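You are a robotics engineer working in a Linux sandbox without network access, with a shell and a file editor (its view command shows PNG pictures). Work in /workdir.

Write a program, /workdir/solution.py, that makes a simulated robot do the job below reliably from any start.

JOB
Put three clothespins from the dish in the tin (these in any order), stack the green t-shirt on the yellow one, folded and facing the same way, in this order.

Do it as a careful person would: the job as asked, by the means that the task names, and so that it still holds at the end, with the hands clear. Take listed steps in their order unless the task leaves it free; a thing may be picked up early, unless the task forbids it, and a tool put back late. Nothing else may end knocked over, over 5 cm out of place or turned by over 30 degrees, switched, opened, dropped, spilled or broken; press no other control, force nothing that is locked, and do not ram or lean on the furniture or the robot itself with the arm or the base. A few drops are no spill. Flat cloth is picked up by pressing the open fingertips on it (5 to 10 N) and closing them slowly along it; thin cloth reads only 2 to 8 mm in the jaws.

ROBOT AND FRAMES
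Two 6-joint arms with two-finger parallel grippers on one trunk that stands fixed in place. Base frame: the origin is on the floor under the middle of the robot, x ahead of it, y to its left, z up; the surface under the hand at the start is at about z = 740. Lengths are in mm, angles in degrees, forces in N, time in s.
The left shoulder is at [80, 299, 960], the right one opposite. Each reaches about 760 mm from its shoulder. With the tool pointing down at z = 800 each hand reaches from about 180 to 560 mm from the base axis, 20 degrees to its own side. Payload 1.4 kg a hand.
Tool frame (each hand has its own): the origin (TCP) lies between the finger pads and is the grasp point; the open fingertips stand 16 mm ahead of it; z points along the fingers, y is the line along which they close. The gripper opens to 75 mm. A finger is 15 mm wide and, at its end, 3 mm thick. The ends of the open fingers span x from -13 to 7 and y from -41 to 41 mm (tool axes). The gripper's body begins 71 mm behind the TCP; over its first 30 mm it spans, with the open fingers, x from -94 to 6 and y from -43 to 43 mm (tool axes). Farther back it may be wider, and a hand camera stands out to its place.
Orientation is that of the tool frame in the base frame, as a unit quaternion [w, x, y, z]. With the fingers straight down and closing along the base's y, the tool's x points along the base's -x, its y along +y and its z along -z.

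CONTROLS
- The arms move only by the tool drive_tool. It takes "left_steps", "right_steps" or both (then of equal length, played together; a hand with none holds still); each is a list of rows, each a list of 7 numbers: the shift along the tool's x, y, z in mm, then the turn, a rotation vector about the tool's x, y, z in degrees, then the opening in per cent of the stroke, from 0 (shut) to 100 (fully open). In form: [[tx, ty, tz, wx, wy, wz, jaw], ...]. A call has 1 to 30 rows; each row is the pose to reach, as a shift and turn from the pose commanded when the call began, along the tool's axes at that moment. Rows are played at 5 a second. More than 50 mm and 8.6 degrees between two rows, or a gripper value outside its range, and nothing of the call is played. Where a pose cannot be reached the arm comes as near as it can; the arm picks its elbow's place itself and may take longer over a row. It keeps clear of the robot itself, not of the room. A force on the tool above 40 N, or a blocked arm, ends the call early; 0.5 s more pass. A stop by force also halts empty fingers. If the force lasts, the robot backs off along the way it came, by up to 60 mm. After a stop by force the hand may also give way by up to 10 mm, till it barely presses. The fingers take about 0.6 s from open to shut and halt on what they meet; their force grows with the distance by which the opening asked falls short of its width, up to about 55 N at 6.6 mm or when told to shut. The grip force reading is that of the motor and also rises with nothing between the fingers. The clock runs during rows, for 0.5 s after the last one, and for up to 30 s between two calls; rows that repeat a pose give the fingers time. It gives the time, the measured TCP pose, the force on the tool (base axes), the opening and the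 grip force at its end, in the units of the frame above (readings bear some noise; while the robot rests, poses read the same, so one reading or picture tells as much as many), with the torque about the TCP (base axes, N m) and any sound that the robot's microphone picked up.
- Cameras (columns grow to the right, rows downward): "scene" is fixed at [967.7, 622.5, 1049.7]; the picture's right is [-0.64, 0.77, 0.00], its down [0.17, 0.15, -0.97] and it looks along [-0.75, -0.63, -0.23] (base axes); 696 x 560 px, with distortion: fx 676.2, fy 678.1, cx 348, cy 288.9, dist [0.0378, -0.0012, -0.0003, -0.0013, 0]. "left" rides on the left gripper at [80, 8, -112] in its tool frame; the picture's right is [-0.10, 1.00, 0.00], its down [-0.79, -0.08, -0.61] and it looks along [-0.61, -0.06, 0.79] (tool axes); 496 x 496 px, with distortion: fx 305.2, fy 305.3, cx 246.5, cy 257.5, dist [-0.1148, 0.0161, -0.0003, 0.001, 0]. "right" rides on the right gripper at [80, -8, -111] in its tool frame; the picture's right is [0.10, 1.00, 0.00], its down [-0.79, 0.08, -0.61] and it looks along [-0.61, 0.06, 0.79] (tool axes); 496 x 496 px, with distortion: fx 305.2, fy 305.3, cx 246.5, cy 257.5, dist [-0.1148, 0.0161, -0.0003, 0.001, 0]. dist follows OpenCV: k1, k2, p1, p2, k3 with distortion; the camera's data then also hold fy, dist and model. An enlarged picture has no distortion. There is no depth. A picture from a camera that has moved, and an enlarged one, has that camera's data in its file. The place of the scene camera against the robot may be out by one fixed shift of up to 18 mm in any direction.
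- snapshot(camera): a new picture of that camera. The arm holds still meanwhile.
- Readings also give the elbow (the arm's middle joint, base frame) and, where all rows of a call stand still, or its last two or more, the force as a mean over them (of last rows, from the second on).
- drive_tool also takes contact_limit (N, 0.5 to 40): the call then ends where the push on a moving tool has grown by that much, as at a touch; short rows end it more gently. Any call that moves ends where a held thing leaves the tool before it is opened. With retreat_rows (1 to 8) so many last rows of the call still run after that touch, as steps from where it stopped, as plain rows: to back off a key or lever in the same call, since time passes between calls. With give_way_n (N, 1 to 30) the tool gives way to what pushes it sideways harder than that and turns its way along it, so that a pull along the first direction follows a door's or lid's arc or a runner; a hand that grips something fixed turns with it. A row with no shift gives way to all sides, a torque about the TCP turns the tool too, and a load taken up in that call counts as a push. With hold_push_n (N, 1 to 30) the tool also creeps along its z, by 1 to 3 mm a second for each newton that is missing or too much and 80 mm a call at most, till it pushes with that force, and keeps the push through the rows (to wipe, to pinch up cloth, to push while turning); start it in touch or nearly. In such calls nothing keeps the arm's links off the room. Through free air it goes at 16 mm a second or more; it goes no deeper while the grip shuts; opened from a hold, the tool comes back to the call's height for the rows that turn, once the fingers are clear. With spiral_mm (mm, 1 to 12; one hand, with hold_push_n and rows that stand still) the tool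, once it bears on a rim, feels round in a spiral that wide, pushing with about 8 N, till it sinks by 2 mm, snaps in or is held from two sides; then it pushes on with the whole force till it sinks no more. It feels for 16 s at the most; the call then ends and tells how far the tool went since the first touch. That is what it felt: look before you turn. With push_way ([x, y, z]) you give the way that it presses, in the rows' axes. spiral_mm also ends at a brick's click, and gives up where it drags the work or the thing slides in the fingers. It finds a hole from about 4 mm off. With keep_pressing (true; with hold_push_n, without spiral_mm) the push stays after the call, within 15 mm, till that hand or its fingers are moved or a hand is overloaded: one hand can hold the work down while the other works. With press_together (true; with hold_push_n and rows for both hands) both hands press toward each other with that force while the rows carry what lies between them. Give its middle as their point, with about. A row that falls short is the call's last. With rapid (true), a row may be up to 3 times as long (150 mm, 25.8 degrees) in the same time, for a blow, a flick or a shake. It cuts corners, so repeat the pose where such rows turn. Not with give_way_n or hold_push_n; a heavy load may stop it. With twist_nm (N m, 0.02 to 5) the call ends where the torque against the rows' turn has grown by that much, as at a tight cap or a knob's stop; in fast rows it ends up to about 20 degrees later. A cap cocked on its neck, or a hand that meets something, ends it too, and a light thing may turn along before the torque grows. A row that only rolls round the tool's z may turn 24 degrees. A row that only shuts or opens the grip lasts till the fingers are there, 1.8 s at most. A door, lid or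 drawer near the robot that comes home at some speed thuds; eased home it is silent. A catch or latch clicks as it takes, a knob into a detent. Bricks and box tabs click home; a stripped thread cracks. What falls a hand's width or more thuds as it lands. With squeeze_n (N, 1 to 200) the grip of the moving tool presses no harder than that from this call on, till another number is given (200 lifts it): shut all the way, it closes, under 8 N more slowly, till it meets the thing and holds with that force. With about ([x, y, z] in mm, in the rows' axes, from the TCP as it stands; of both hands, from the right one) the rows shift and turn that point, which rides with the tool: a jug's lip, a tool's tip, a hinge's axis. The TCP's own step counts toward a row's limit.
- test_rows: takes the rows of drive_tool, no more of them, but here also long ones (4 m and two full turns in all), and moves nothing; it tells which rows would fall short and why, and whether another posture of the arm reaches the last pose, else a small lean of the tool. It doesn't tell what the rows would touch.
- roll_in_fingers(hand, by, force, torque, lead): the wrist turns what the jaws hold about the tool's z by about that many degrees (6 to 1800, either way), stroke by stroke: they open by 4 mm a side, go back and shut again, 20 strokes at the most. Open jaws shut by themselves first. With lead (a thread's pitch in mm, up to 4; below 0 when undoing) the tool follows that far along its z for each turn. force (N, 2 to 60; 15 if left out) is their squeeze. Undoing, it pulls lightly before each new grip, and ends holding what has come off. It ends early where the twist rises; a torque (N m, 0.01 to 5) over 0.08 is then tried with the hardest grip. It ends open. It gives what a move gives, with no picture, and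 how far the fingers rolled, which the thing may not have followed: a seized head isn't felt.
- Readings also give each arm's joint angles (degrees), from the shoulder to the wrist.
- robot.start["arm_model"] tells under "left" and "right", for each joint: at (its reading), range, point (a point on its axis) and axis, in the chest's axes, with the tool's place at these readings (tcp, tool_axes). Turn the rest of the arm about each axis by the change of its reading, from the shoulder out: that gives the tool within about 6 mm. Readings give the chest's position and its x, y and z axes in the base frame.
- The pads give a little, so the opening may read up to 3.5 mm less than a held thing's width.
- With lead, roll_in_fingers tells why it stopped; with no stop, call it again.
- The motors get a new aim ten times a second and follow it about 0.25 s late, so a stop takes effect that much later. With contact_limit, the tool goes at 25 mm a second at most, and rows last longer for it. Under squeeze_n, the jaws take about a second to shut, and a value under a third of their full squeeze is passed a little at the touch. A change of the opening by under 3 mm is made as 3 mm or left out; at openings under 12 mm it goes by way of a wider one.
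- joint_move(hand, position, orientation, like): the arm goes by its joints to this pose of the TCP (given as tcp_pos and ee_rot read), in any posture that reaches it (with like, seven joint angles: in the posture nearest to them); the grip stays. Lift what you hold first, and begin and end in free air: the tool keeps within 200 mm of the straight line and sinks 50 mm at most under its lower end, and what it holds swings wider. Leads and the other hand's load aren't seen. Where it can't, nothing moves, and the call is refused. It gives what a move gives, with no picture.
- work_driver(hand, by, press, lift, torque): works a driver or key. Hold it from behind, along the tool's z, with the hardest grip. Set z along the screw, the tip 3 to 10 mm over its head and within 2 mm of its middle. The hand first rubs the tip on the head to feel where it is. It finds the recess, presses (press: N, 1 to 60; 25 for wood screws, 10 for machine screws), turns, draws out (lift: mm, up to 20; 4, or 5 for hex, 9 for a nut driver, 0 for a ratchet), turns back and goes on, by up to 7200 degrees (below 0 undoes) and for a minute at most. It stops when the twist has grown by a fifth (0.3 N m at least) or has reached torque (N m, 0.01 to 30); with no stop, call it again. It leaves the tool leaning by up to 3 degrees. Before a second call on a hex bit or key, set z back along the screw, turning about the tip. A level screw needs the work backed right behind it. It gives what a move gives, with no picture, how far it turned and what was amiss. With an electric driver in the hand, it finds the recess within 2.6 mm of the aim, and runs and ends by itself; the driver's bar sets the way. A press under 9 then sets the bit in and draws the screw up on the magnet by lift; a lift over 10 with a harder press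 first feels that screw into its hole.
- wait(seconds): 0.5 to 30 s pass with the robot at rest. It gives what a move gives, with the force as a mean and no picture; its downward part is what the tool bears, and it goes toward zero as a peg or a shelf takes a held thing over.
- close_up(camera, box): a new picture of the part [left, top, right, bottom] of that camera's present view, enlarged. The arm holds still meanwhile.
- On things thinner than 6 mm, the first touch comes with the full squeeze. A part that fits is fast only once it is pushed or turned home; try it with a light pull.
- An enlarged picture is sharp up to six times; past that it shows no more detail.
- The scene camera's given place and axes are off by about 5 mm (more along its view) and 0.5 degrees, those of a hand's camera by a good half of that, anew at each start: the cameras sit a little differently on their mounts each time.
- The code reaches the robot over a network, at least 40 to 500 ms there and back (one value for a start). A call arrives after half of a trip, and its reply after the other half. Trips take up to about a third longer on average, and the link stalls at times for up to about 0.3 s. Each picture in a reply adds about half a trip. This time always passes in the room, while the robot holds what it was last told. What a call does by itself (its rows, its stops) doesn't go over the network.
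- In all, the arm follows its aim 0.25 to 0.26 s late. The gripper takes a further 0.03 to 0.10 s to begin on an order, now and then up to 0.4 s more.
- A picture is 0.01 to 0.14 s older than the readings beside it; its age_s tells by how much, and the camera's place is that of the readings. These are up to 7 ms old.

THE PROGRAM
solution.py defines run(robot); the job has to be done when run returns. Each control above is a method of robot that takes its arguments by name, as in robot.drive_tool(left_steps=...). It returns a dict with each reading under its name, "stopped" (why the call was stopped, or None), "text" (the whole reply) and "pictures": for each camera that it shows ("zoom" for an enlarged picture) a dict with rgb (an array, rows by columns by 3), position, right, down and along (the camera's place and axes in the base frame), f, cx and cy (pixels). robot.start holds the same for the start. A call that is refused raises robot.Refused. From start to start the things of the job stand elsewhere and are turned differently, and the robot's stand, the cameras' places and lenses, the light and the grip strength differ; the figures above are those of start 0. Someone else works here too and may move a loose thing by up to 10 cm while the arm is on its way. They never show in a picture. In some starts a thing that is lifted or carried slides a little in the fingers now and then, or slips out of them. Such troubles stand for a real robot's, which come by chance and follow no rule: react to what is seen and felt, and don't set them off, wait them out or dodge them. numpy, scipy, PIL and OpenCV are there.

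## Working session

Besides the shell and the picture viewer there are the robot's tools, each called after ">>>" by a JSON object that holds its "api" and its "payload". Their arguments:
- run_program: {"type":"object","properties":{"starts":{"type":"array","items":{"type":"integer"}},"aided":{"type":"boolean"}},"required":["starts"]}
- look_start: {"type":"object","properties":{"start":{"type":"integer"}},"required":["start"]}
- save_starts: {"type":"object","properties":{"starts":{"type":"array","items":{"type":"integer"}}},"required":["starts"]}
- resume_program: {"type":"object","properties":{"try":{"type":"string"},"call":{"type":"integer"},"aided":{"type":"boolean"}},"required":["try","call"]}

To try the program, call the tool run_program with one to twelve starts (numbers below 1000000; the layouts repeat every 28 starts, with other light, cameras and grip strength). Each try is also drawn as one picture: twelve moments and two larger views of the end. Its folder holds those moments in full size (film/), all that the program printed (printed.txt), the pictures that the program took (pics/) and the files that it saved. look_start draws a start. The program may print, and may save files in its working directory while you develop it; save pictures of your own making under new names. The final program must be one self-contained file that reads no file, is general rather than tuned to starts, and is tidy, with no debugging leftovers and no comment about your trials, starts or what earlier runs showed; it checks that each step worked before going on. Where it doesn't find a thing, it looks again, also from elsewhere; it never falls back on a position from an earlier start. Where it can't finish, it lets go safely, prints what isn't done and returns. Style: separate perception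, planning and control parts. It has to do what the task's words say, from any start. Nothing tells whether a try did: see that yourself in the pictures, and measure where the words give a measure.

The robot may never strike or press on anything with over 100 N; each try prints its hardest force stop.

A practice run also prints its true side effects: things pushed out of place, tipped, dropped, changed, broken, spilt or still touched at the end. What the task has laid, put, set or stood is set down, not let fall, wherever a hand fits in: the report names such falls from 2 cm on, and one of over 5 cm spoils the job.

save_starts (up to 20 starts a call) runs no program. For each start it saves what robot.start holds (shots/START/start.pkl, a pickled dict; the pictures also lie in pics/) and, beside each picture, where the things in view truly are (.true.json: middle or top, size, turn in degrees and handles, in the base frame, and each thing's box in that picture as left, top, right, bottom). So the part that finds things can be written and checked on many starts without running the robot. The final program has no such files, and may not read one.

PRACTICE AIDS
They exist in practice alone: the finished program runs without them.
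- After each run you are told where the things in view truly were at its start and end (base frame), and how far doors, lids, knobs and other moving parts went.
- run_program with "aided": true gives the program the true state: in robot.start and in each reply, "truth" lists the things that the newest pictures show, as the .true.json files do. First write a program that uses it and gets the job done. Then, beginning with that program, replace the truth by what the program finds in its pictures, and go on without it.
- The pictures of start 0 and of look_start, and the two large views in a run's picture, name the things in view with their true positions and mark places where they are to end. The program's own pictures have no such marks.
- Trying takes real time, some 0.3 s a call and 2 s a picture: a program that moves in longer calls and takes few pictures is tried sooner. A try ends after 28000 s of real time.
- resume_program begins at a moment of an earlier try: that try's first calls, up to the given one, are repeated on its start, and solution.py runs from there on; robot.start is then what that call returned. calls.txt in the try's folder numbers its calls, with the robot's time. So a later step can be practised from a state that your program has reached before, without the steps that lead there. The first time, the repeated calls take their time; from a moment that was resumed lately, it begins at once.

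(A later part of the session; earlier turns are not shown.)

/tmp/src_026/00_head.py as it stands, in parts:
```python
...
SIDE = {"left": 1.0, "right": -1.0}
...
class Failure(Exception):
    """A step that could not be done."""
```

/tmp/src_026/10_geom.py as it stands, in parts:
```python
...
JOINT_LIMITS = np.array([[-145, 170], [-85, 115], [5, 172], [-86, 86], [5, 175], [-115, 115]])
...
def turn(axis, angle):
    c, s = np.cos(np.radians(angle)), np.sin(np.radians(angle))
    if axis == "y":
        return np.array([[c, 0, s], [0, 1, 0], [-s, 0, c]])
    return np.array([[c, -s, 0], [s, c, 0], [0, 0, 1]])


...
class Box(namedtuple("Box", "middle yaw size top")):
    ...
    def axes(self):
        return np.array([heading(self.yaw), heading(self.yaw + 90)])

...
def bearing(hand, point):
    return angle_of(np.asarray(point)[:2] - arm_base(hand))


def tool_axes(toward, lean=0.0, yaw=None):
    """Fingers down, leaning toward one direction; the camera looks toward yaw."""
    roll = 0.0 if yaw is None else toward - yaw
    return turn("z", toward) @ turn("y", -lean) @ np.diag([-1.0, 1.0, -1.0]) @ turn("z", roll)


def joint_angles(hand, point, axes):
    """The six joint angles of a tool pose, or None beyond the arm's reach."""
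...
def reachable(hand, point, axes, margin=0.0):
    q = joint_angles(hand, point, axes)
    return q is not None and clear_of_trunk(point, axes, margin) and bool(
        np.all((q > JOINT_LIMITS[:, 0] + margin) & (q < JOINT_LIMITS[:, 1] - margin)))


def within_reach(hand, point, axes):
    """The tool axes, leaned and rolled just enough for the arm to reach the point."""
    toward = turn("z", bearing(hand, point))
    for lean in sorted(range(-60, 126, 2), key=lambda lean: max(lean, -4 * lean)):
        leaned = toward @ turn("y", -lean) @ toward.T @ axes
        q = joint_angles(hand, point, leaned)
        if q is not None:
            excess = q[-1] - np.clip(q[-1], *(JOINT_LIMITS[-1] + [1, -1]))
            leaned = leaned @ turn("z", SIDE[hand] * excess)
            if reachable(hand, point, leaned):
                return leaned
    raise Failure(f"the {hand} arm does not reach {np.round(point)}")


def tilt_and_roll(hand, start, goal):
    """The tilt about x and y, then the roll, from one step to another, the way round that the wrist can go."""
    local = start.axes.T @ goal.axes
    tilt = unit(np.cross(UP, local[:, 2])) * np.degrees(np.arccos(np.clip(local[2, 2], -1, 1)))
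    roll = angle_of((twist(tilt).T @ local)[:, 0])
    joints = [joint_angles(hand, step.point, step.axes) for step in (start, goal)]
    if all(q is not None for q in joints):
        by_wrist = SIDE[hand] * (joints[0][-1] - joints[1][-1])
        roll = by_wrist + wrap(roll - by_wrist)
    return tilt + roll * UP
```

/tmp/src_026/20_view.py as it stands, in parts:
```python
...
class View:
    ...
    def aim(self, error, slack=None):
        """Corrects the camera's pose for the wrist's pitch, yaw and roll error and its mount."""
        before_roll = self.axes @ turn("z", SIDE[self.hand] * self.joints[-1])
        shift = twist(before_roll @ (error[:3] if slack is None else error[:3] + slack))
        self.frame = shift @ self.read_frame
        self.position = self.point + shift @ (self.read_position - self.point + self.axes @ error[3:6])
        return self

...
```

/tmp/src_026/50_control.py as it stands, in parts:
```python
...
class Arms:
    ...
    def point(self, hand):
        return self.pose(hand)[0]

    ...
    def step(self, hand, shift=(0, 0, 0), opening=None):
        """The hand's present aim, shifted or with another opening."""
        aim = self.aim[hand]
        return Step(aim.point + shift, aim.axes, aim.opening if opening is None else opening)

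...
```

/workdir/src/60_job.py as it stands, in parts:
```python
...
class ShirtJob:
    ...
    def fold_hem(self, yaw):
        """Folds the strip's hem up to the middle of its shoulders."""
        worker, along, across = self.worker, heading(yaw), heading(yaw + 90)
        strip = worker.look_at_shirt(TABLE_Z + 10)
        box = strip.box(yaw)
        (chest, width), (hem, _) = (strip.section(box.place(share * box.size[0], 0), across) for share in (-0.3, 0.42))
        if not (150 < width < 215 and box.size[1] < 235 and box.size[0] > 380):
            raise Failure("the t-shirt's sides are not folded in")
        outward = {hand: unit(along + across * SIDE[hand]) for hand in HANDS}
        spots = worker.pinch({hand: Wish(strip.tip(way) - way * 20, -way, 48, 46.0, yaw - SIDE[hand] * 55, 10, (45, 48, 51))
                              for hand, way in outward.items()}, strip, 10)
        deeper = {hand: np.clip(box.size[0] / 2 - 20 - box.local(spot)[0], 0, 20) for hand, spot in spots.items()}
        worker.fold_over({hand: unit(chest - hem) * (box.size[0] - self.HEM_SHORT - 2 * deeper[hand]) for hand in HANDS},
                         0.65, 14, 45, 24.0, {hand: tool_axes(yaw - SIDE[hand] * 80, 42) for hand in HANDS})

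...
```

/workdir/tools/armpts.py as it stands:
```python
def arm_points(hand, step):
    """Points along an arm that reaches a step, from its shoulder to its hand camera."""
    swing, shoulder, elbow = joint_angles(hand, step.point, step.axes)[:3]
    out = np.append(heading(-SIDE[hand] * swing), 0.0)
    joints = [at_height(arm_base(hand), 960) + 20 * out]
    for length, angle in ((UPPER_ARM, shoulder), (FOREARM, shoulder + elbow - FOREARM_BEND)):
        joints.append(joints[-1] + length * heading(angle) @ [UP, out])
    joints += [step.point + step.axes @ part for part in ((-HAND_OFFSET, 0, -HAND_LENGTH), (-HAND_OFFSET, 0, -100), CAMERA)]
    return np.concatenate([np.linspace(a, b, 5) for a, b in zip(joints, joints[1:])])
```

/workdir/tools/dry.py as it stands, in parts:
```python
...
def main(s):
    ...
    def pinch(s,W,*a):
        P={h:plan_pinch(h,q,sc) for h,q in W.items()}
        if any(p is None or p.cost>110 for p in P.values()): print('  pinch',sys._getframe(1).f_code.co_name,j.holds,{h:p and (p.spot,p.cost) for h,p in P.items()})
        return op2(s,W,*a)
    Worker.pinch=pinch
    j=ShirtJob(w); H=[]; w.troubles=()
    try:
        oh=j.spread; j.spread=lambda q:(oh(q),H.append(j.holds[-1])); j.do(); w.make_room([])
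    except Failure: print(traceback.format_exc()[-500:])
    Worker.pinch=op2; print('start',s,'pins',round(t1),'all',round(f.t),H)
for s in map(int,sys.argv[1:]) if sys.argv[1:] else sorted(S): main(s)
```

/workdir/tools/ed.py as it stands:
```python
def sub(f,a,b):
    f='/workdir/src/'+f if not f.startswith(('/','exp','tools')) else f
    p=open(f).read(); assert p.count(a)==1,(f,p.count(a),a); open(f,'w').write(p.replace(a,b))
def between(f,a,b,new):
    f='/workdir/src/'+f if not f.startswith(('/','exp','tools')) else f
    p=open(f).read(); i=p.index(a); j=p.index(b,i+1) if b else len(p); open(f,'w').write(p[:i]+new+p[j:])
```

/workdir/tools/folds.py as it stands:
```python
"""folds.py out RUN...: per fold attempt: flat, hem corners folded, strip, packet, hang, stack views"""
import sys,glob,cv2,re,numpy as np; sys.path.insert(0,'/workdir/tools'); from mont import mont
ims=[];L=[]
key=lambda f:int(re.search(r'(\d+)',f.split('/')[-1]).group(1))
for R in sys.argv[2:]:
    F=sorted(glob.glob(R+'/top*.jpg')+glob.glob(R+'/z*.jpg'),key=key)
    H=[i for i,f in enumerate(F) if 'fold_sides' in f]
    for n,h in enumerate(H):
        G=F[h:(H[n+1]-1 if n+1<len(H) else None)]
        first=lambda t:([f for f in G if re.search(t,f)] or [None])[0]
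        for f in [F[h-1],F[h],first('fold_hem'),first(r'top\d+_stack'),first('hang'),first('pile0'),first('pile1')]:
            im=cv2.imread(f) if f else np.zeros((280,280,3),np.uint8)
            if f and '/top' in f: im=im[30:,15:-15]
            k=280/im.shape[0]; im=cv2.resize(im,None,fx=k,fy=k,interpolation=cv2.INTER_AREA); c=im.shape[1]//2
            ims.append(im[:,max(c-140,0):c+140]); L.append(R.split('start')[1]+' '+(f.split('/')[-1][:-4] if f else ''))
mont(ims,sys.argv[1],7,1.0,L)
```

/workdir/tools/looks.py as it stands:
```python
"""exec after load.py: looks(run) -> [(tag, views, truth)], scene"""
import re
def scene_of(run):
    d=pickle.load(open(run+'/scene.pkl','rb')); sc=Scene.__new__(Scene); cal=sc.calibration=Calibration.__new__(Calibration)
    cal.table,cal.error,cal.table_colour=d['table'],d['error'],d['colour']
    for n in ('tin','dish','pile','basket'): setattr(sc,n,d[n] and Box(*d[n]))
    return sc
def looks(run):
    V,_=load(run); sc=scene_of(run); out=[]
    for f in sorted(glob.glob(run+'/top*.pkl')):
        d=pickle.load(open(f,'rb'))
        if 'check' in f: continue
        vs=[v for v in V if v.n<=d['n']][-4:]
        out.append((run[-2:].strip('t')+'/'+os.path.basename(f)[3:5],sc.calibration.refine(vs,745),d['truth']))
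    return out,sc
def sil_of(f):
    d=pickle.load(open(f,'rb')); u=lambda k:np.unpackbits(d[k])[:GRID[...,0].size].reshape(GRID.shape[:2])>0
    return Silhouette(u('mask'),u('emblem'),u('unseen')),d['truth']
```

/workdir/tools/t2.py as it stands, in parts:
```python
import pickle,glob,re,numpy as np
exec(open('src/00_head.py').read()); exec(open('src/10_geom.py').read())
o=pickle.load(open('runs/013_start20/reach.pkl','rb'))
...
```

```bash
cd /workdir && cat > /tmp/t14.py <<'EOF'
import sys; sys.argv=['x','-1']
src=open('/workdir/tools/dry.py').read().rsplit('for s in map',1)[0].replace("traceback.format_exc()[-500:]","[f.name for f in traceback.extract_tb(sys.exc_info()[2])], bed, {h:(a.point,a.axes.round(2).tolist()) for h,a in w.arms.aim.items()}")
exec(src)
for s in (6,26): main(s)
EOF
timeout 500 python3 /tmp/t14.py 2>&1 | cut -c1-700
```

```text
['main', 'do', 'fold_sides', 'fold_in', 'fold_over', 'let_go', 'move', '_settled', 'within_reach'] Flat(collar=array([242.6,  58.3]), yaw=4) {'left': (array([310.7,  70.3, 769.7]), [[-0.76, -0.46, 0.47], [-0.22, 0.85, 0.48], [-0.62, 0.26, -0.74]]), 'right': (array([ 300., -385., 1000.]), [[-0.94, 0.33, -0.0], [0.33, 0.94, -0.0], [0.0, -0.0, -1.0]])}
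start 6 pins 88 all 442 [None, 'corner', 'sleeves', 'diagonal', 'corner', 'corner', 'sleeves', 'hem']
['main', 'do', 'fold_sides', 'fold_in', 'fold_over', 'carry', 'move', '_settled', 'within_reach'] Flat(collar=array([ 240.1, -127.7]), yaw=8) {'left': (array([325.2,  67.4, 763.4]), [[-0.86, -0.14, 0.5], [-0.12, 0.99, 0.07], [-0.5, -0.0, -0.87]]), 'right': (array([ 300., -531., 1000.]), [[-0.72, 0.69, -0.0], [0.69, 0.72, 0.0], [0.0, -0.0, -1.0]])}
start 26 pins 88 all 450 [None, 'corner', 'sleeves', 'corner', 'corner', 'diagonal', 'sleeves', 'hem']
```

```bash
cd /workdir && python3 - <<'EOF'
exec(open('tools/ed.py').read())
between('10_geom.py','def within_reach(','def tilt_and_roll(','''def within_reach(hand, point, axes):
    """The tool axes, leaned and rolled, and at worst swung round, just enough for the arm to reach the point."""
    toward = bearing(hand, point)
    for swing, lean in product((0, -15, 15, -30, 30, -50, 50), sorted(range(-60, 126, 2), key=lambda lean: max(lean, -4 * lean))):
        leaned = turn("z", toward) @ turn("y", -lean) @ turn("z", SIDE[hand] * swing - toward) @ axes
        q = joint_angles(hand, point, leaned)
        if q is not None:
            excess = q[-1] - np.clip(q[-1], *(JOINT_LIMITS[-1] + [1, -1]))
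            leaned = leaned @ turn("z", SIDE[hand] * excess)
            if reachable(hand, point, leaned):
                return leaned
    raise Failure(f"the {hand} arm does not reach {np.round(point)}")


''')
sub('60_job.py','tool_axes(yaw - SIDE[hand] * 80, 42)','tool_axes(yaw - SIDE[hand] * 80, 36)')
EOF
timeout 560 python3 tools/dry.py 6 19 26 27 1 2 3 4 5 9 10 14 15 2>&1 | grep -v "^  arms\|^  pinch" | cut -c1-170 | tail -40; grep -n "within_reach" src/[0-9]*.py
```

```text
start 6 pins 88 all 528 [None, 'corner', 'sleeves', 'diagonal', 'corner', 'corner', 'sleeves', 'hem']
start 19 pins 88 all 561 [None, 'corner', 'sleeves', 'diagonal', 'corner', 'corner', 'sleeves', 'hem']
start 26 pins 88 all 573 [None, 'corner', 'sleeves', 'corner', 'corner', 'diagonal', 'sleeves', 'hem']
start 27 pins 88 all 561 [None, 'corner', 'sleeves', 'diagonal', 'corner', 'corner', 'sleeves', 'hem']
start 1 pins 90 all 530 [None, 'corner', 'sleeves', 'diagonal', 'corner', 'corner', 'sleeves', 'hem']
start 2 pins 86 all 559 [None, 'corner', 'sleeves', 'diagonal', 'corner', 'corner', 'sleeves', 'hem']
start 3 pins 89 all 563 [None, 'corner', 'sleeves', 'diagonal', 'corner', 'corner', 'sleeves', 'hem']
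start 4 pins 88 all 565 [None, 'corner', 'sleeves', 'diagonal', 'corner', 'corner', 'sleeves', 'hem']
start 5 pins 87 all 565 [None, 'corner', 'sleeves', 'diagonal', 'corner', 'corner', 'sleeves', 'hem']
start 9 pins 83 all 544 [None, 'corner', 'sleeves', 'corner', 'corner', 'corner', 'sleeves', 'hem']
start 10 pins 87 all 514 [None, 'corner', 'sleeves', 'diagonal', 'corner', 'diagonal', 'sleeves', 'hem']
start 14 pins 91 all 565 [None, 'corner', 'sleeves', 'diagonal', 'corner', 'corner', 'sleeves', 'hem']
start 15 pins 88 all 575 [None, 'corner', 'sleeves', 'corner', 'corner', 'diagonal', 'sleeves', 'hem']
src/10_geom.py:122:def within_reach(hand, point, axes):
src/40_plan.py:268:                    within_reach(hand, step.point, step.axes)
src/50_control.py:66:        return step._replace(axes=within_reach(hand, step.point, step.axes))
```

```bash
cd /workdir && python3 - <<'EOF'
exec(open('tools/ed.py').read())
sub('10_geom.py','def within_reach(hand, point, axes):','def within_reach(hand, point, axes, swings=(0, -15, 15, -30, 30, -50, 50)):')
sub('10_geom.py','product((0, -15, 15, -30, 30, -50, 50), sorted','product(swings, sorted')
sub('40_plan.py','within_reach(hand, step.point, step.axes)','within_reach(hand, step.point, step.axes, (0,))')
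EOF
timeout 560 python3 tools/dry.py 6 26 2 2>&1 | grep -v "^  arms\|^  pinch" | cut -c1-170 | tail; tools/mk.sh exp/dev.py; cp -r src /tmp/src_028
```

```text
start 6 pins 88 all 528 [None, 'corner', 'sleeves', 'diagonal', 'corner', 'corner', 'sleeves', 'hem']
start 26 pins 88 all 573 [None, 'corner', 'sleeves', 'corner', 'corner', 'diagonal', 'sleeves', 'hem']
start 2 pins 86 all 559 [None, 'corner', 'sleeves', 'diagonal', 'corner', 'corner', 'sleeves', 'hem']
```

>>> {"api": "run_program", "payload": {"starts": [36,41,54,40,51,53,42,34,46,47,48,55], "aided": true}}

```text
start 36: the program ran to its end; ended at 762 s after 442 calls; force stops 1, the hardest at 40 N; side effects: none; picture: runs/028_start36/film.png
truly, at the start (base frame, mm): clothespin middle [605.0, 312.0, 752.0], turned -89.0 degrees; wash tin top [372.0, 250.0, 744.0], turned -69.0 degrees; clothespin middle [501.0, 311.0, 752.0], turned -89.0 degrees; clothespin middle [553.0, 312.0, 752.0], turned -89.0 degrees; green t-shirt middle [487.0, -29.0, 772.0], its own corners (two of the hem, then the upper outer ends) [[566.0, -25.0, 741.0], [494.0, -34.0, 741.0], [438.0, 69.0, 741.0], [542.0, -106.0, 741.0]], the middle of its top edge [403.0, -7.0, 745.0], 21% lying open; tin middle [372.0, 250.0, 762.0], turned -69.0 degrees; dish middle [553.0, 312.0, 744.0], turned -89.0 degrees
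truly, at the end (base frame, mm): clothespin middle [352.0, 273.0, 752.0], turned -158.0 degrees; wash tin top [372.0, 254.0, 744.0], turned -70.0 degrees; clothespin middle [376.0, 216.0, 752.0], turned -158.0 degrees; clothespin middle [361.0, 248.0, 752.0], turned -159.0 degrees; green t-shirt middle [449.0, -62.0, 748.0], its own corners (two of the hem, then the upper outer ends) [[642.0, 1.0, 749.0], [633.0, -13.0, 755.0], [333.0, -194.0, 741.0], [323.0, -53.0, 766.0]], the middle of its top edge [258.0, -76.0, 731.0], 57% lying open; folded yellow t-shirt middle [430.0, -401.0, 771.0], turned -90.0 degrees; folded blue t-shirt middle [429.0, -398.0, 750.0], turned -92.0 degrees; tin middle [372.0, 254.0, 762.0], turned -70.0 degrees
[41] Trying again: the hand holds no clothespin.
[59] Trying again: a clothespin is not where it was.
[303] Trying again: a move was stopped: right hand out of reach, approached as far as the arm can.
ns)
                    ~~~~~~~~~~~~~~~~~~~~~^^^^^^^^^^^^^^^^^^^^
  File "solution.py", line 1949, in call
    if s.last['time_s'] - s.start['time_s'] > CAP[0]: raise RuntimeError('time cap')
                                                      ^^^^^^^^^^^^^^^^^^^^^^^^^^^^^^
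RuntimeError: time cap

start 41: the program ran to its end; ended at 762 s after 368 calls; force stops 0; side effects: none; picture: runs/028_start41/film.png
truly, at the start (base frame, mm): clothespin middle [505.0, 314.0, 752.0], turned -102.0 degrees; wash tin top [380.0, 301.0, 744.0], turned -98.0 degrees; clothespin middle [556.0, 302.0, 752.0], turned -102.0 degrees; clothespin middle [607.0, 291.0, 752.0], turned -102.0 degrees; green t-shirt middle [487.0, -29.0, 772.0], its own corners (two of the hem, then the upper outer ends) [[566.0, -25.0, 741.0], [494.0, -34.0, 741.0], [438.0, 69.0, 741.0], [542.0, -106.0, 741.0]], the middle of its top edge [403.0, -7.0, 745.0], 21% lying open; tin middle [380.0, 301.0, 762.0], turned -98.0 degrees; dish middle [556.0, 302.0, 744.0], turned -102.0 degrees
truly, at the end (base frame, mm): clothespin middle [371.0, 277.0, 752.0], turned 171.0 degrees; clothespin middle [378.0, 330.0, 752.0], turned 170.0 degrees; clothespin middle [379.0, 302.0, 752.0], turned -8.0 degrees; green t-shirt middle [439.0, -5.0, 744.0], its own corners (two of the hem, then the upper outer ends) [[648.0, 161.0, 742.0], [668.0, -132.0, 747.0], [314.0, -181.0, 741.0], [301.0, 125.0, 759.0]], the middle of its top edge [256.0, -21.0, 727.0], 88% lying open; dish middle [569.0, 299.0, 744.0], turned -102.0 degrees; folded yellow t-shirt middle [441.0, -400.0, 771.0], turned -84.0 degrees; tin middle [380.0, 301.0, 762.0], turned -98.0 degrees; folded blue t-shirt middle [442.0, -393.0, 750.0], turned -87.0 degrees
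[212] Trying again: the t-shirt's sides are not folded in.
["pictures"][hand]
              ~~~~~~~~~~~~~~~~~~~^^^^^^^^^^^^^
  File "solution.py", line 1949, in call
    if s.last['time_s'] - s.start['time_s'] > CAP[0]: raise RuntimeError('time cap')
                                                      ^^^^^^^^^^^^^^^^^^^^^^^^^^^^^^
RuntimeError: time cap

start 54: the program ran to its end; ended at 496 s after 271 calls; force stops 0; side effects: clothespin was let fall 3 cm into its place; picture: runs/028_start54/film.png
truly, at the start (base frame, mm): clothespin middle [619.0, 155.0, 752.0], turned -86.0 degrees; wash tin top [367.0, 168.0, 744.0], turned -93.0 degrees; clothespin middle [515.0, 147.0, 752.0], turned -86.0 degrees; clothespin middle [567.0, 151.0, 752.0], turned -86.0 degrees; green t-shirt middle [490.0, -133.0, 775.0], its own corners (two of the hem, then the upper outer ends) [[483.0, -177.0, 741.0], [463.0, -127.0, 742.0], [480.0, -17.0, 741.0], [548.0, -173.0, 741.0]], the middle of its top edge [491.0, -103.0, 796.0], 18% lying open; tin middle [367.0, 168.0, 762.0], turned -93.0 degrees; dish middle [567.0, 151.0, 744.0], turned -86.0 degrees
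truly, at the end (base frame, mm): clothespin middle [363.0, 131.0, 752.0], turned -31.0 degrees; clothespin middle [368.0, 178.0, 752.0], turned 159.0 degrees; clothespin middle [360.0, 205.0, 752.0], turned -19.0 degrees; green t-shirt middle [437.0, -480.0, 798.0], its own corners (two of the hem, then the upper outer ends) [[500.0, -422.0, 784.0], [502.0, -537.0, 788.0], [500.0, -484.0, 796.0], [475.0, -391.0, 792.0]], the middle of its top edge [559.0, -470.0, 783.0], 28% lying open; folded yellow t-shirt middle [445.0, -472.0, 771.0], turned -83.0 degrees; folded blue t-shirt middle [445.0, -471.0, 750.0], turned -84.0 degrees; tin middle [358.0, 168.0, 762.0], turned -95.0 degrees; dish middle [573.0, 153.0, 744.0], turned -86.0 degrees
[27] Trying again: a move was stopped: stopped in row 9 (left hand): the held thing left the tool; the commanded pose is now the measured one.
[36] Trying again: the hand holds no clothespin.

start 40: the program ran to its end; ended at 419 s after 244 calls; force stops 0; side effects: none; picture: runs/028_start40/film.png
truly, at the start (base frame, mm): clothespin middle [560.0, 410.0, 752.0], turned -71.0 degrees; wash tin top [322.0, 383.0, 744.0], turned -69.0 degrees; clothespin middle [462.0, 376.0, 752.0], turned -71.0 degrees; clothespin middle [511.0, 393.0, 752.0], turned -71.0 degrees; green t-shirt middle [437.0, 121.0, 772.0], its own corners (two of the hem, then the upper outer ends) [[516.0, 125.0, 741.0], [444.0, 116.0, 741.0], [388.0, 219.0, 741.0], [492.0, 44.0, 741.0]], the middle of its top edge [353.0, 143.0, 745.0], 21% lying open; tin middle [322.0, 383.0, 762.0], turned -69.0 degrees; dish middle [511.0, 393.0, 744.0], turned -71.0 degrees; folded yellow t-shirt middle [376.0, -269.0, 771.0],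 turned -89.0 degrees; folded blue t-shirt middle [374.0, -266.0, 750.0], turned -92.0 degrees
truly, at the end (base frame, mm): clothespin middle [317.0, 412.0, 752.0], turned 20.0 degrees; clothespin middle [321.0, 385.0, 752.0], turned -159.0 degrees; green t-shirt middle [370.0, -271.0, 799.0], its own corners (two of the hem, then the upper outer ends) [[430.0, -239.0, 791.0], [441.0, -299.0, 791.0], [424.0, -307.0, 795.0], [452.0, -312.0, 801.0]], the middle of its top edge [481.0, -261.0, 783.0], 26% lying open; tin middle [322.0, 384.0, 762.0], turned -70.0 degrees; folded yellow t-shirt middle [376.0, -269.0, 771.0], turned -89.0 degrees; folded blue t-shirt middle [374.0, -266.0, 750.0], turned -92.0 degrees; dish middle [517.0, 395.0, 744.0], turned -71.0 degrees

start 51: the program ran to its end; ended at 760 s after 440 calls; force stops 0; side effects: none; picture: runs/028_start51/film.png
truly, at the start (base frame, mm): clothespin middle [465.0, 382.0, 752.0], turned -91.0 degrees; wash tin top [323.0, 449.0, 744.0], turned -93.0 degrees; clothespin middle [517.0, 381.0, 752.0], turned -91.0 degrees; clothespin middle [569.0, 380.0, 752.0], turned -91.0 degrees; green t-shirt middle [440.0, 143.0, 775.0], its own corners (two of the hem, then the upper outer ends) [[447.0, 187.0, 741.0], [467.0, 137.0, 742.0], [450.0, 27.0, 741.0], [382.0, 182.0, 741.0]], the middle of its top edge [439.0, 113.0, 797.0], 18% lying open; tin middle [323.0, 449.0, 762.0], turned -93.0 degrees; dish middle [517.0, 381.0, 744.0], turned -91.0 degrees; folded yellow t-shirt middle [400.0, -287.0, 771.0], turned -90.0 degrees; folded blue t-shirt middle [398.0, -285.0, 750.0], turned -93.0 degrees
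truly, at the end (base frame, mm): clothespin middle [315.0, 421.0, 752.0], turned 177.0 degrees; wash tin top [323.0, 449.0, 744.0], turned -93.0 degrees; clothespin middle [319.0, 477.0, 752.0], turned 177.0 degrees; clothespin middle [319.0, 448.0, 752.0], turned -1.0 degrees; green t-shirt middle [408.0, 143.0, 746.0], its own corners (two of the hem, then the upper outer ends) [[621.0, 180.0, 758.0], [620.0, 24.0, 742.0], [257.0, 11.0, 742.0], [300.0, 316.0, 746.0]], the middle of its top edge [217.0, 145.0, 742.0], 79% lying open; folded yellow t-shirt middle [400.0, -287.0, 771.0], turned -90.0 degrees; dish middle [536.0, 380.0, 744.0], turned -91.0 degrees; folded blue t-shirt middle [398.0, -285.0, 750.0], turned -93.0 degrees; tin middle [323.0, 449.0, 762.0], turned -93.0 degrees
[280] Folding again: the green t-shirt is not folded to the pile's size.
ns)
                    ~~~~~~~~~~~~~~~~~~~~~^^^^^^^^^^^^^^^^^^^^
  File "solution.py", line 1949, in call
    if s.last['time_s'] - s.start['time_s'] > CAP[0]: raise RuntimeError('time cap')
                                                      ^^^^^^^^^^^^^^^^^^^^^^^^^^^^^^
RuntimeError: time cap

start 53: the program ran to its end; ended at 483 s after 284 calls; force stops 0; side effects: none; picture: runs/028_start53/film.png
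truly, at the start (base frame, mm): clothespin middle [597.0, 246.0, 752.0], turned -97.0 degrees; wash tin top [384.0, 299.0, 744.0], turned -90.0 degrees; clothespin middle [545.0, 252.0, 752.0], turned -97.0 degrees; clothespin middle [493.0, 258.0, 752.0], turned -97.0 degrees; green t-shirt middle [487.0, -29.0, 772.0], its own corners (two of the hem, then the upper outer ends) [[566.0, -25.0, 741.0], [494.0, -34.0, 741.0], [438.0, 69.0, 741.0], [542.0, -106.0, 741.0]], the middle of its top edge [403.0, -7.0, 745.0], 21% lying open; tin middle [384.0, 299.0, 762.0], turned -90.0 degrees; dish middle [545.0, 252.0, 744.0], turned -97.0 degrees; folded yellow t-shirt middle [428.0, -360.0, 771.0], turned -89.0 degrees; folded blue t-shirt middle [427.0, -357.0, 750.0], turned -91.0 degrees
truly, at the end (base frame, mm): clothespin middle [383.0, 324.0, 752.0], turned 180.0 degrees; clothespin middle [383.0, 295.0, 752.0], turned -179.0 degrees; green t-shirt middle [416.0, -348.0, 798.0], its own corners (two of the hem, then the upper outer ends) [[468.0, -316.0, 792.0], [498.0, -373.0, 785.0], [463.0, -385.0, 799.0], [472.0, -360.0, 808.0]], the middle of its top edge [539.0, -336.0, 793.0], 26% lying open; folded yellow t-shirt middle [429.0, -355.0, 771.0], turned -89.0 degrees; tin middle [384.0, 299.0, 762.0], turned -90.0 degrees; folded blue t-shirt middle [428.0, -354.0, 750.0], turned -90.0 degrees; dish middle [545.0, 251.0, 744.0], turned -97.0 degrees

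start 42: the program ran to its end; ended at 472 s after 283 calls; force stops 0; side effects: none; picture: runs/028_start42/film.png
truly, at the start (base frame, mm): clothespin middle [514.0, 254.0, 752.0], turned -95.0 degrees; wash tin top [376.0, 232.0, 744.0], turned -63.0 degrees; clothespin middle [566.0, 250.0, 752.0], turned -95.0 degrees; clothespin middle [618.0, 245.0, 752.0], turned -95.0 degrees; green t-shirt middle [490.0, -33.0, 775.0], its own corners (two of the hem, then the upper outer ends) [[483.0, -77.0, 741.0], [463.0, -27.0, 742.0], [481.0, 82.0, 741.0], [548.0, -73.0, 741.0]], the middle of its top edge [491.0, -4.0, 796.0], 18% lying open; tin middle [376.0, 232.0, 762.0], turned -63.0 degrees; dish middle [566.0, 250.0, 744.0], turned -95.0 degrees
truly, at the end (base frame, mm): clothespin middle [358.0, 262.0, 752.0], turned 30.0 degrees; green t-shirt middle [433.0, -387.0, 796.0], its own corners (two of the hem, then the upper outer ends) [[505.0, -346.0, 790.0], [518.0, -419.0, 790.0], [501.0, -443.0, 794.0], [501.0, -391.0, 789.0]], the middle of its top edge [542.0, -379.0, 783.0], 29% lying open; folded yellow t-shirt middle [430.0, -385.0, 771.0], turned -86.0 degrees; folded blue t-shirt middle [431.0, -384.0, 750.0], turned -88.0 degrees; tin middle [376.0, 232.0, 762.0], turned -63.0 degrees; dish middle [574.0, 249.0, 744.0], turned -95.0 degrees

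start 34: the program ran to its end; ended at 393 s after 232 calls; force stops 0; side effects: none; picture: runs/028_start34/film.png
truly, at the start (base frame, mm): clothespin middle [519.0, 342.0, 752.0], turned -95.0 degrees; wash tin top [389.0, 347.0, 744.0], turned -91.0 degrees; clothespin middle [571.0, 338.0, 752.0], turned -95.0 degrees; clothespin middle [623.0, 333.0, 752.0], turned -95.0 degrees; green t-shirt middle [490.0, 93.0, 775.0], its own corners (two of the hem, then the upper outer ends) [[497.0, 137.0, 741.0], [517.0, 87.0, 742.0], [499.0, -23.0, 741.0], [432.0, 132.0, 741.0]], the middle of its top edge [489.0, 63.0, 797.0], 18% lying open; tin middle [389.0, 347.0, 762.0], turned -91.0 degrees; dish middle [571.0, 338.0, 744.0], turned -95.0 degrees; folded yellow t-shirt middle [433.0, -295.0, 771.0], turned -89.0 degrees; folded blue t-shirt middle [432.0, -292.0, 750.0], turned -91.0 degrees
truly, at the end (base frame, mm): clothespin middle [385.0, 319.0, 752.0], turned 178.0 degrees; wash tin top [389.0, 347.0, 744.0], turned -91.0 degrees; clothespin middle [387.0, 374.0, 752.0], turned -2.0 degrees; clothespin middle [385.0, 346.0, 752.0], turned -1.0 degrees; green t-shirt middle [428.0, -299.0, 797.0], its own corners (two of the hem, then the upper outer ends) [[454.0, -274.0, 785.0], [483.0, -349.0, 796.0], [528.0, -290.0, 791.0], [488.0, -281.0, 788.0]], the middle of its top edge [554.0, -299.0, 770.0], 29% lying open; tin middle [389.0, 347.0, 762.0], turned -91.0 degrees; folded yellow t-shirt middle [433.0, -295.0, 771.0], turned -89.0 degrees; folded blue t-shirt middle [432.0, -292.0, 750.0], turned -91.0 degrees; dish middle [574.0, 337.0, 744.0], turned -95.0 degrees

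start 46: the program ran to its end; ended at 763 s after 342 calls; force stops 0; side effects: wash tee is still touched; picture: runs/028_start46/film.png
truly, at the start (base frame, mm): clothespin middle [561.0, 374.0, 752.0], turned -81.0 degrees; wash tin top [371.0, 334.0, 744.0], turned -78.0 degrees; clothespin middle [612.0, 381.0, 752.0], turned -81.0 degrees; clothespin middle [509.0, 366.0, 752.0], turned -81.0 degrees; green t-shirt middle [490.0, 93.0, 775.0], its own corners (two of the hem, then the upper outer ends) [[497.0, 137.0, 741.0], [517.0, 87.0, 742.0], [499.0, -23.0, 741.0], [432.0, 132.0, 741.0]], the middle of its top edge [489.0, 63.0, 797.0], 18% lying open; tin middle [371.0, 334.0, 762.0], turned -78.0 degrees; dish middle [561.0, 374.0, 744.0], turned -81.0 degrees; folded yellow t-shirt middle [433.0, -295.0, 771.0], turned -89.0 degrees; folded blue t-shirt middle [432.0, -292.0, 750.0], turned -91.0 degrees
truly, at the end (base frame, mm): clothespin middle [359.0, 362.0, 752.0], turned 13.0 degrees; wash tin top [371.0, 334.0, 744.0], turned -78.0 degrees; clothespin middle [369.0, 307.0, 752.0], turned -169.0 degrees; clothespin middle [364.0, 333.0, 752.0], turned -167.0 degrees; green t-shirt middle [437.0, 53.0, 748.0], its own corners (two of the hem, then the upper outer ends) [[632.0, 119.0, 746.0], [653.0, 88.0, 757.0], [339.0, -17.0, 755.0], [296.0, 71.0, 761.0]], the middle of its top edge [261.0, 11.0, 726.0], 49% lying open; tin middle [371.0, 334.0, 762.0], turned -78.0 degrees; dish middle [571.0, 375.0, 744.0], turned -82.0 degrees
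ns)
                    ~~~~~~~~~~~~~~~~~~~~~^^^^^^^^^^^^^^^^^^^^
  File "solution.py", line 1949, in call
    if s.last['time_s'] - s.start['time_s'] > CAP[0]: raise RuntimeError('time cap')
                                                      ^^^^^^^^^^^^^^^^^^^^^^^^^^^^^^
RuntimeError: time cap

start 47: the program ran to its end; ended at 763 s after 361 calls; force stops 0; side effects: none; picture: runs/028_start47/film.png
truly, at the start (base frame, mm): clothespin middle [615.0, 293.0, 752.0], turned -90.0 degrees; wash tin top [379.0, 233.0, 744.0], turned -94.0 degrees; clothespin middle [511.0, 293.0, 752.0], turned -90.0 degrees; clothespin middle [563.0, 293.0, 752.0], turned -90.0 degrees; green t-shirt middle [487.0, -29.0, 772.0], its own corners (two of the hem, then the upper outer ends) [[566.0, -25.0, 741.0], [494.0, -34.0, 741.0], [438.0, 69.0, 741.0], [542.0, -106.0, 741.0]], the middle of its top edge [403.0, -7.0, 745.0], 21% lying open; tin middle [379.0, 233.0, 762.0], turned -94.0 degrees; dish middle [563.0, 293.0, 744.0], turned -90.0 degrees; folded yellow t-shirt middle [444.0, -356.0, 771.0], turned -95.0 degrees
truly, at the end (base frame, mm): clothespin middle [373.0, 202.0, 752.0], turned -8.0 degrees; wash tin top [379.0, 233.0, 744.0], turned -94.0 degrees; clothespin middle [377.0, 261.0, 752.0], turned -3.0 degrees; clothespin middle [381.0, 231.0, 752.0], turned 176.0 degrees; green t-shirt middle [356.0, -28.0, 753.0], its own corners (two of the hem, then the upper outer ends) [[247.0, -17.0, 731.0], [272.0, -65.0, 746.0], [312.0, -41.0, 762.0], [334.0, -41.0, 754.0]], the middle of its top edge [259.0, -50.0, 730.0], 26% lying open; folded yellow t-shirt middle [444.0, -356.0, 771.0], turned -95.0 degrees; folded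 blue t-shirt middle [442.0, -358.0, 750.0], turned -98.0 degrees; tin middle [379.0, 233.0, 762.0], turned -94.0 degrees; dish middle [573.0, 294.0, 744.0], turned -90.0 degrees; washing basket middle [754.0, -376.0, 790.0], turned -90.0 degrees
[205] Trying again: the t-shirt's sides are not folded in.
["pictures"][hand]
              ~~~~~~~~~~~~~~~~~~~^^^^^^^^^^^^^
  File "solution.py", line 1949, in call
    if s.last['time_s'] - s.start['time_s'] > CAP[0]: raise RuntimeError('time cap')
                                                      ^^^^^^^^^^^^^^^^^^^^^^^^^^^^^^
RuntimeError: time cap

start 48: the program ran to its end; ended at 444 s after 267 calls; force stops 0; side effects: none; picture: runs/028_start48/film.png
truly, at the start (base frame, mm): clothespin middle [514.0, 228.0, 752.0], turned -79.0 degrees; wash tin top [366.0, 199.0, 744.0], turned -73.0 degrees; clothespin middle [616.0, 249.0, 752.0], turned -79.0 degrees; clothespin middle [565.0, 239.0, 752.0], turned -79.0 degrees; green t-shirt middle [490.0, -83.0, 775.0], its own corners (two of the hem, then the upper outer ends) [[483.0, -127.0, 741.0], [463.0, -77.0, 742.0], [481.0, 32.0, 741.0], [548.0, -123.0, 741.0]], the middle of its top edge [491.0, -54.0, 796.0], 18% lying open; tin middle [366.0, 199.0, 762.0], turned -73.0 degrees; dish middle [565.0, 239.0, 744.0], turned -79.0 degrees
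truly, at the end (base frame, mm): clothespin middle [353.0, 225.0, 752.0], turned 18.0 degrees; wash tin top [366.0, 199.0, 744.0], turned -73.0 degrees; clothespin middle [369.0, 174.0, 752.0], turned -163.0 degrees; clothespin middle [361.0, 198.0, 752.0], turned -163.0 degrees; green t-shirt middle [434.0, -445.0, 798.0], its own corners (two of the hem, then the upper outer ends) [[501.0, -425.0, 787.0], [512.0, -524.0, 786.0], [494.0, -404.0, 798.0], [483.0, -377.0, 802.0]], the middle of its top edge [543.0, -437.0, 784.0], 27% lying open; folded yellow t-shirt middle [439.0, -441.0, 771.0], turned -87.0 degrees; folded blue t-shirt middle [440.0, -438.0, 750.0], turned -88.0 degrees; tin middle [366.0, 199.0, 762.0], turned -73.0 degrees; dish middle [568.0, 239.0, 744.0], turned -79.0 degrees

start 55: the program ran to its end; ended at 547 s after 277 calls; force stops 0; side effects: none; picture: runs/028_start55/film.png
truly, at the start (base frame, mm): clothespin middle [564.0, 241.0, 752.0], turned -93.0 degrees; wash tin top [377.0, 235.0, 744.0], turned -79.0 degrees; clothespin middle [616.0, 238.0, 752.0], turned -93.0 degrees; clothespin middle [512.0, 244.0, 752.0], turned -93.0 degrees; green t-shirt middle [487.0, -29.0, 772.0], its own corners (two of the hem, then the upper outer ends) [[566.0, -25.0, 741.0], [494.0, -34.0, 741.0], [438.0, 69.0, 741.0], [542.0, -106.0, 741.0]], the middle of its top edge [403.0, -7.0, 745.0], 21% lying open; tin middle [377.0, 235.0, 762.0], turned -79.0 degrees; dish middle [564.0, 241.0, 744.0], turned -93.0 degrees; folded yellow t-shirt middle [449.0, -362.0, 771.0], turned -104.0 degrees; folded blue t-shirt middle [448.0, -360.0, 750.0], turned -107.0 degrees
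truly, at the end (base frame, mm): clothespin middle [368.0, 264.0, 752.0], turned 10.0 degrees; green t-shirt middle [441.0, -357.0, 796.0], its own corners (two of the hem, then the upper outer ends) [[526.0, -341.0, 792.0], [505.0, -429.0, 787.0], [494.0, -393.0, 784.0], [461.0, -359.0, 798.0]], the middle of its top edge [555.0, -380.0, 783.0], 29% lying open; folded yellow t-shirt middle [451.0, -360.0, 771.0], turned -103.0 degrees; tin middle [377.0, 235.0, 762.0], turned -79.0 degrees; folded blue t-shirt middle [451.0, -364.0, 750.0], turned -103.0 degrees; dish middle [564.0, 241.0, 744.0], turned -93.0 degrees
```

```bash
cd /workdir; python3 tools/folds.py v/f1.jpg runs/028_start{54,40,53,42,34,48,55};  python3 tools/folds.py v/f2.jpg runs/028_start{36,41,51,46,47}; timeout 300 python3 /tmp/t13.py runs/028_start*; for r in runs/028_start*; do grep -E "^(EDGE|SHAPE)" $r/log.txt | cut -c1-120 | sed "s/^/${r:14} /"; done
```

```text
028_start34  pile err [ 5. -5.] -0 L 229 ends -4 3 mid [-2, -10, -16] w [163, 173, 193] neck [ 6.5 -6. ] 770 top 39 hands [-80.  -5.] 4
028_start40  pile err [ 2. -1.] -0 L 210 ends 4 -7 mid [-2, 1, 0] w [151, 161, 188] neck [-9.5  6. ] 783 top 41 hands [-73.  -1.] 0
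028_start42  pile err [8. 7.] +0 L 218 ends 16 0 mid [7, 6, 6] w [174, 184, 202] neck [-3.5 -1. ] 783 top 34 hands [-70.   6.] 4
028_start48  pile err [-1. -4.] +1 L 216 ends 1 -8 mid [-10, -10, -12] w [166, 185, 198] neck [-11.5  -1. ] 783 top 42 hands [-79.  -6.] 5
028_start51  pile err [6. 3.] +0 L 217 ends 12 6 mid [2, 3, 1] w [187, 202, 207] neck [ 6.5 -4. ] 771 top 37 hands [-72.   1.] 1
028_start53  pile err [4. 3.] +0 L 218 ends 0 -1 mid [7, 16, 11] w [161, 170, 169] neck [-4.5 19. ] 793 top 41 hands [-75.   1.] 7
028_start54  pile err [ 4. -0.] -0 L 216 ends -1 -4 mid [-2, -7, -14] w [169, 181, 189] neck [ -1.5 -10. ] 783 top 43 hands [-75.  -3.] 2
028_start55  pile err [5. 3.] +0 L 216 ends 0 -1 mid [0, 5, 5] w [172, 198, 193] neck [-9.5  3. ] 783 top 36 hands [-72.   2.] 1
34 EDGE 12.5 [ -5.1 -11.1] [236.7 191.8] pile [ 428. -300.] 0.75
34 SHAPE None [236.1 192.3] turn 1 jut 7.4 fill 0.87 print 3180.0 [-25.    3.1]
34 SHAPE None [236.1 192.3] turn 1 jut 7.4 fill 0.87 print 3180.0 [-25.    3.1]
40 EDGE 8.8 [-3.2  2. ] [217.8 190.1] pile [ 368. -270.] 0.75
40 SHAPE None [217.8 190.1] turn 0 jut 6.8 fill 0.85 print 2824.0 [-38.9   4.8]
40 SHAPE None [217.8 190.1] turn 0 jut 6.8 fill 0.85 print 2824.0 [-38.9   4.8]
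42 EDGE 8.4 [ 0.2 -1.5] [213.2 202.9] pile [ 424. -340.] 5.5
42 SHAPE None [213.7 202.3] turn -1 jut 4.0 fill 0.89 print 2808.0 [-42.1  -5.2]
42 SHAPE None [214.6 198. ] turn -2 jut 5.0 fill 0.91 print 2724.0 [-40.8  -0.3]
42 SHAPE None [214.6 198. ] turn -2 jut 5.0 fill 0.91 print 2724.0 [-40.8  -0.3]
48 EDGE 14.2 [-1.6 -8.7] [219.5 200. ] pile [ 418. -352.] 4.75
48 SHAPE None [219.5 200. ] turn 0 jut 10.2 fill 0.88 print 3096.0 [-42.2   4.2]
48 SHAPE None [221.2 198.8] turn -3 jut 10.1 fill 0.89 print 3084.0 [-41.6   1.6]
48 SHAPE None [221.2 198.8] turn -3 jut 10.1 fill 0.89 print 3084.0 [-41.6   1.6]
51 EDGE 15.5 [3. 3.] [222. 214.] pile [ 396. -284.] 0.0
51 SHAPE the green t-shirt is not folded to the pile's size [218.9 216.1] turn 3 jut 7.6 fill 0.89 print 2980.0 [-33.1   1.
51 SHAPE the green t-shirt is not folded to the pile's size [218.9 216.1] turn 3 jut 7.6 fill 0.89 print 2980.0 [-33.1   1.
53 EDGE 18.0 [-4.4 11.3] [228.2 175.7] pile [ 422. -332.] 3.25
53 SHAPE None [224.8 177.6] turn 2 jut 6.4 fill 0.9 print 2404.0 [-43.8  -4.5]
53 SHAPE None [228.9 175. ] turn -4 jut 6.8 fill 0.9 print 2552.0 [-41.9  -9.8]
53 SHAPE None [228.9 175. ] turn -4 jut 6.8 fill 0.9 print 2552.0 [-41.9  -9.8]
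54 EDGE 15.1 [ -6.1 -12.6] [226.1 194. ] pile [ 422. -362.] 8.75
54 SHAPE None [226.1 194. ] turn 0 jut 5.4 fill 0.89 print 2468.0 [-31.9   6.8]
54 SHAPE None [224.6 195. ] turn -2 jut 5.7 fill 0.89 print 2648.0 [-29.9   8.2]
54 SHAPE None [224.6 195. ] turn -2 jut 5.7 fill 0.89 print 2648.0 [-29.9   8.2]
55 EDGE 9.3 [-6.3  3.2] [227.1 201.1] pile [ 464. -260.] -9.5
55 SHAPE None [222.7 201.4] turn 3 jut 10.5 fill 0.9 print 2824.0 [-43.   -4.5]
55 SHAPE None [223.3 199.7] turn 1 jut 9.4 fill 0.9 print 2848.0 [-43.3  -2. ]
55 SHAPE None [223.3 199.7] turn 1 jut 9.4 fill 0.9 print 2848.0 [-43.3  -2. ]
```

View /workdir/v/f1.jpg

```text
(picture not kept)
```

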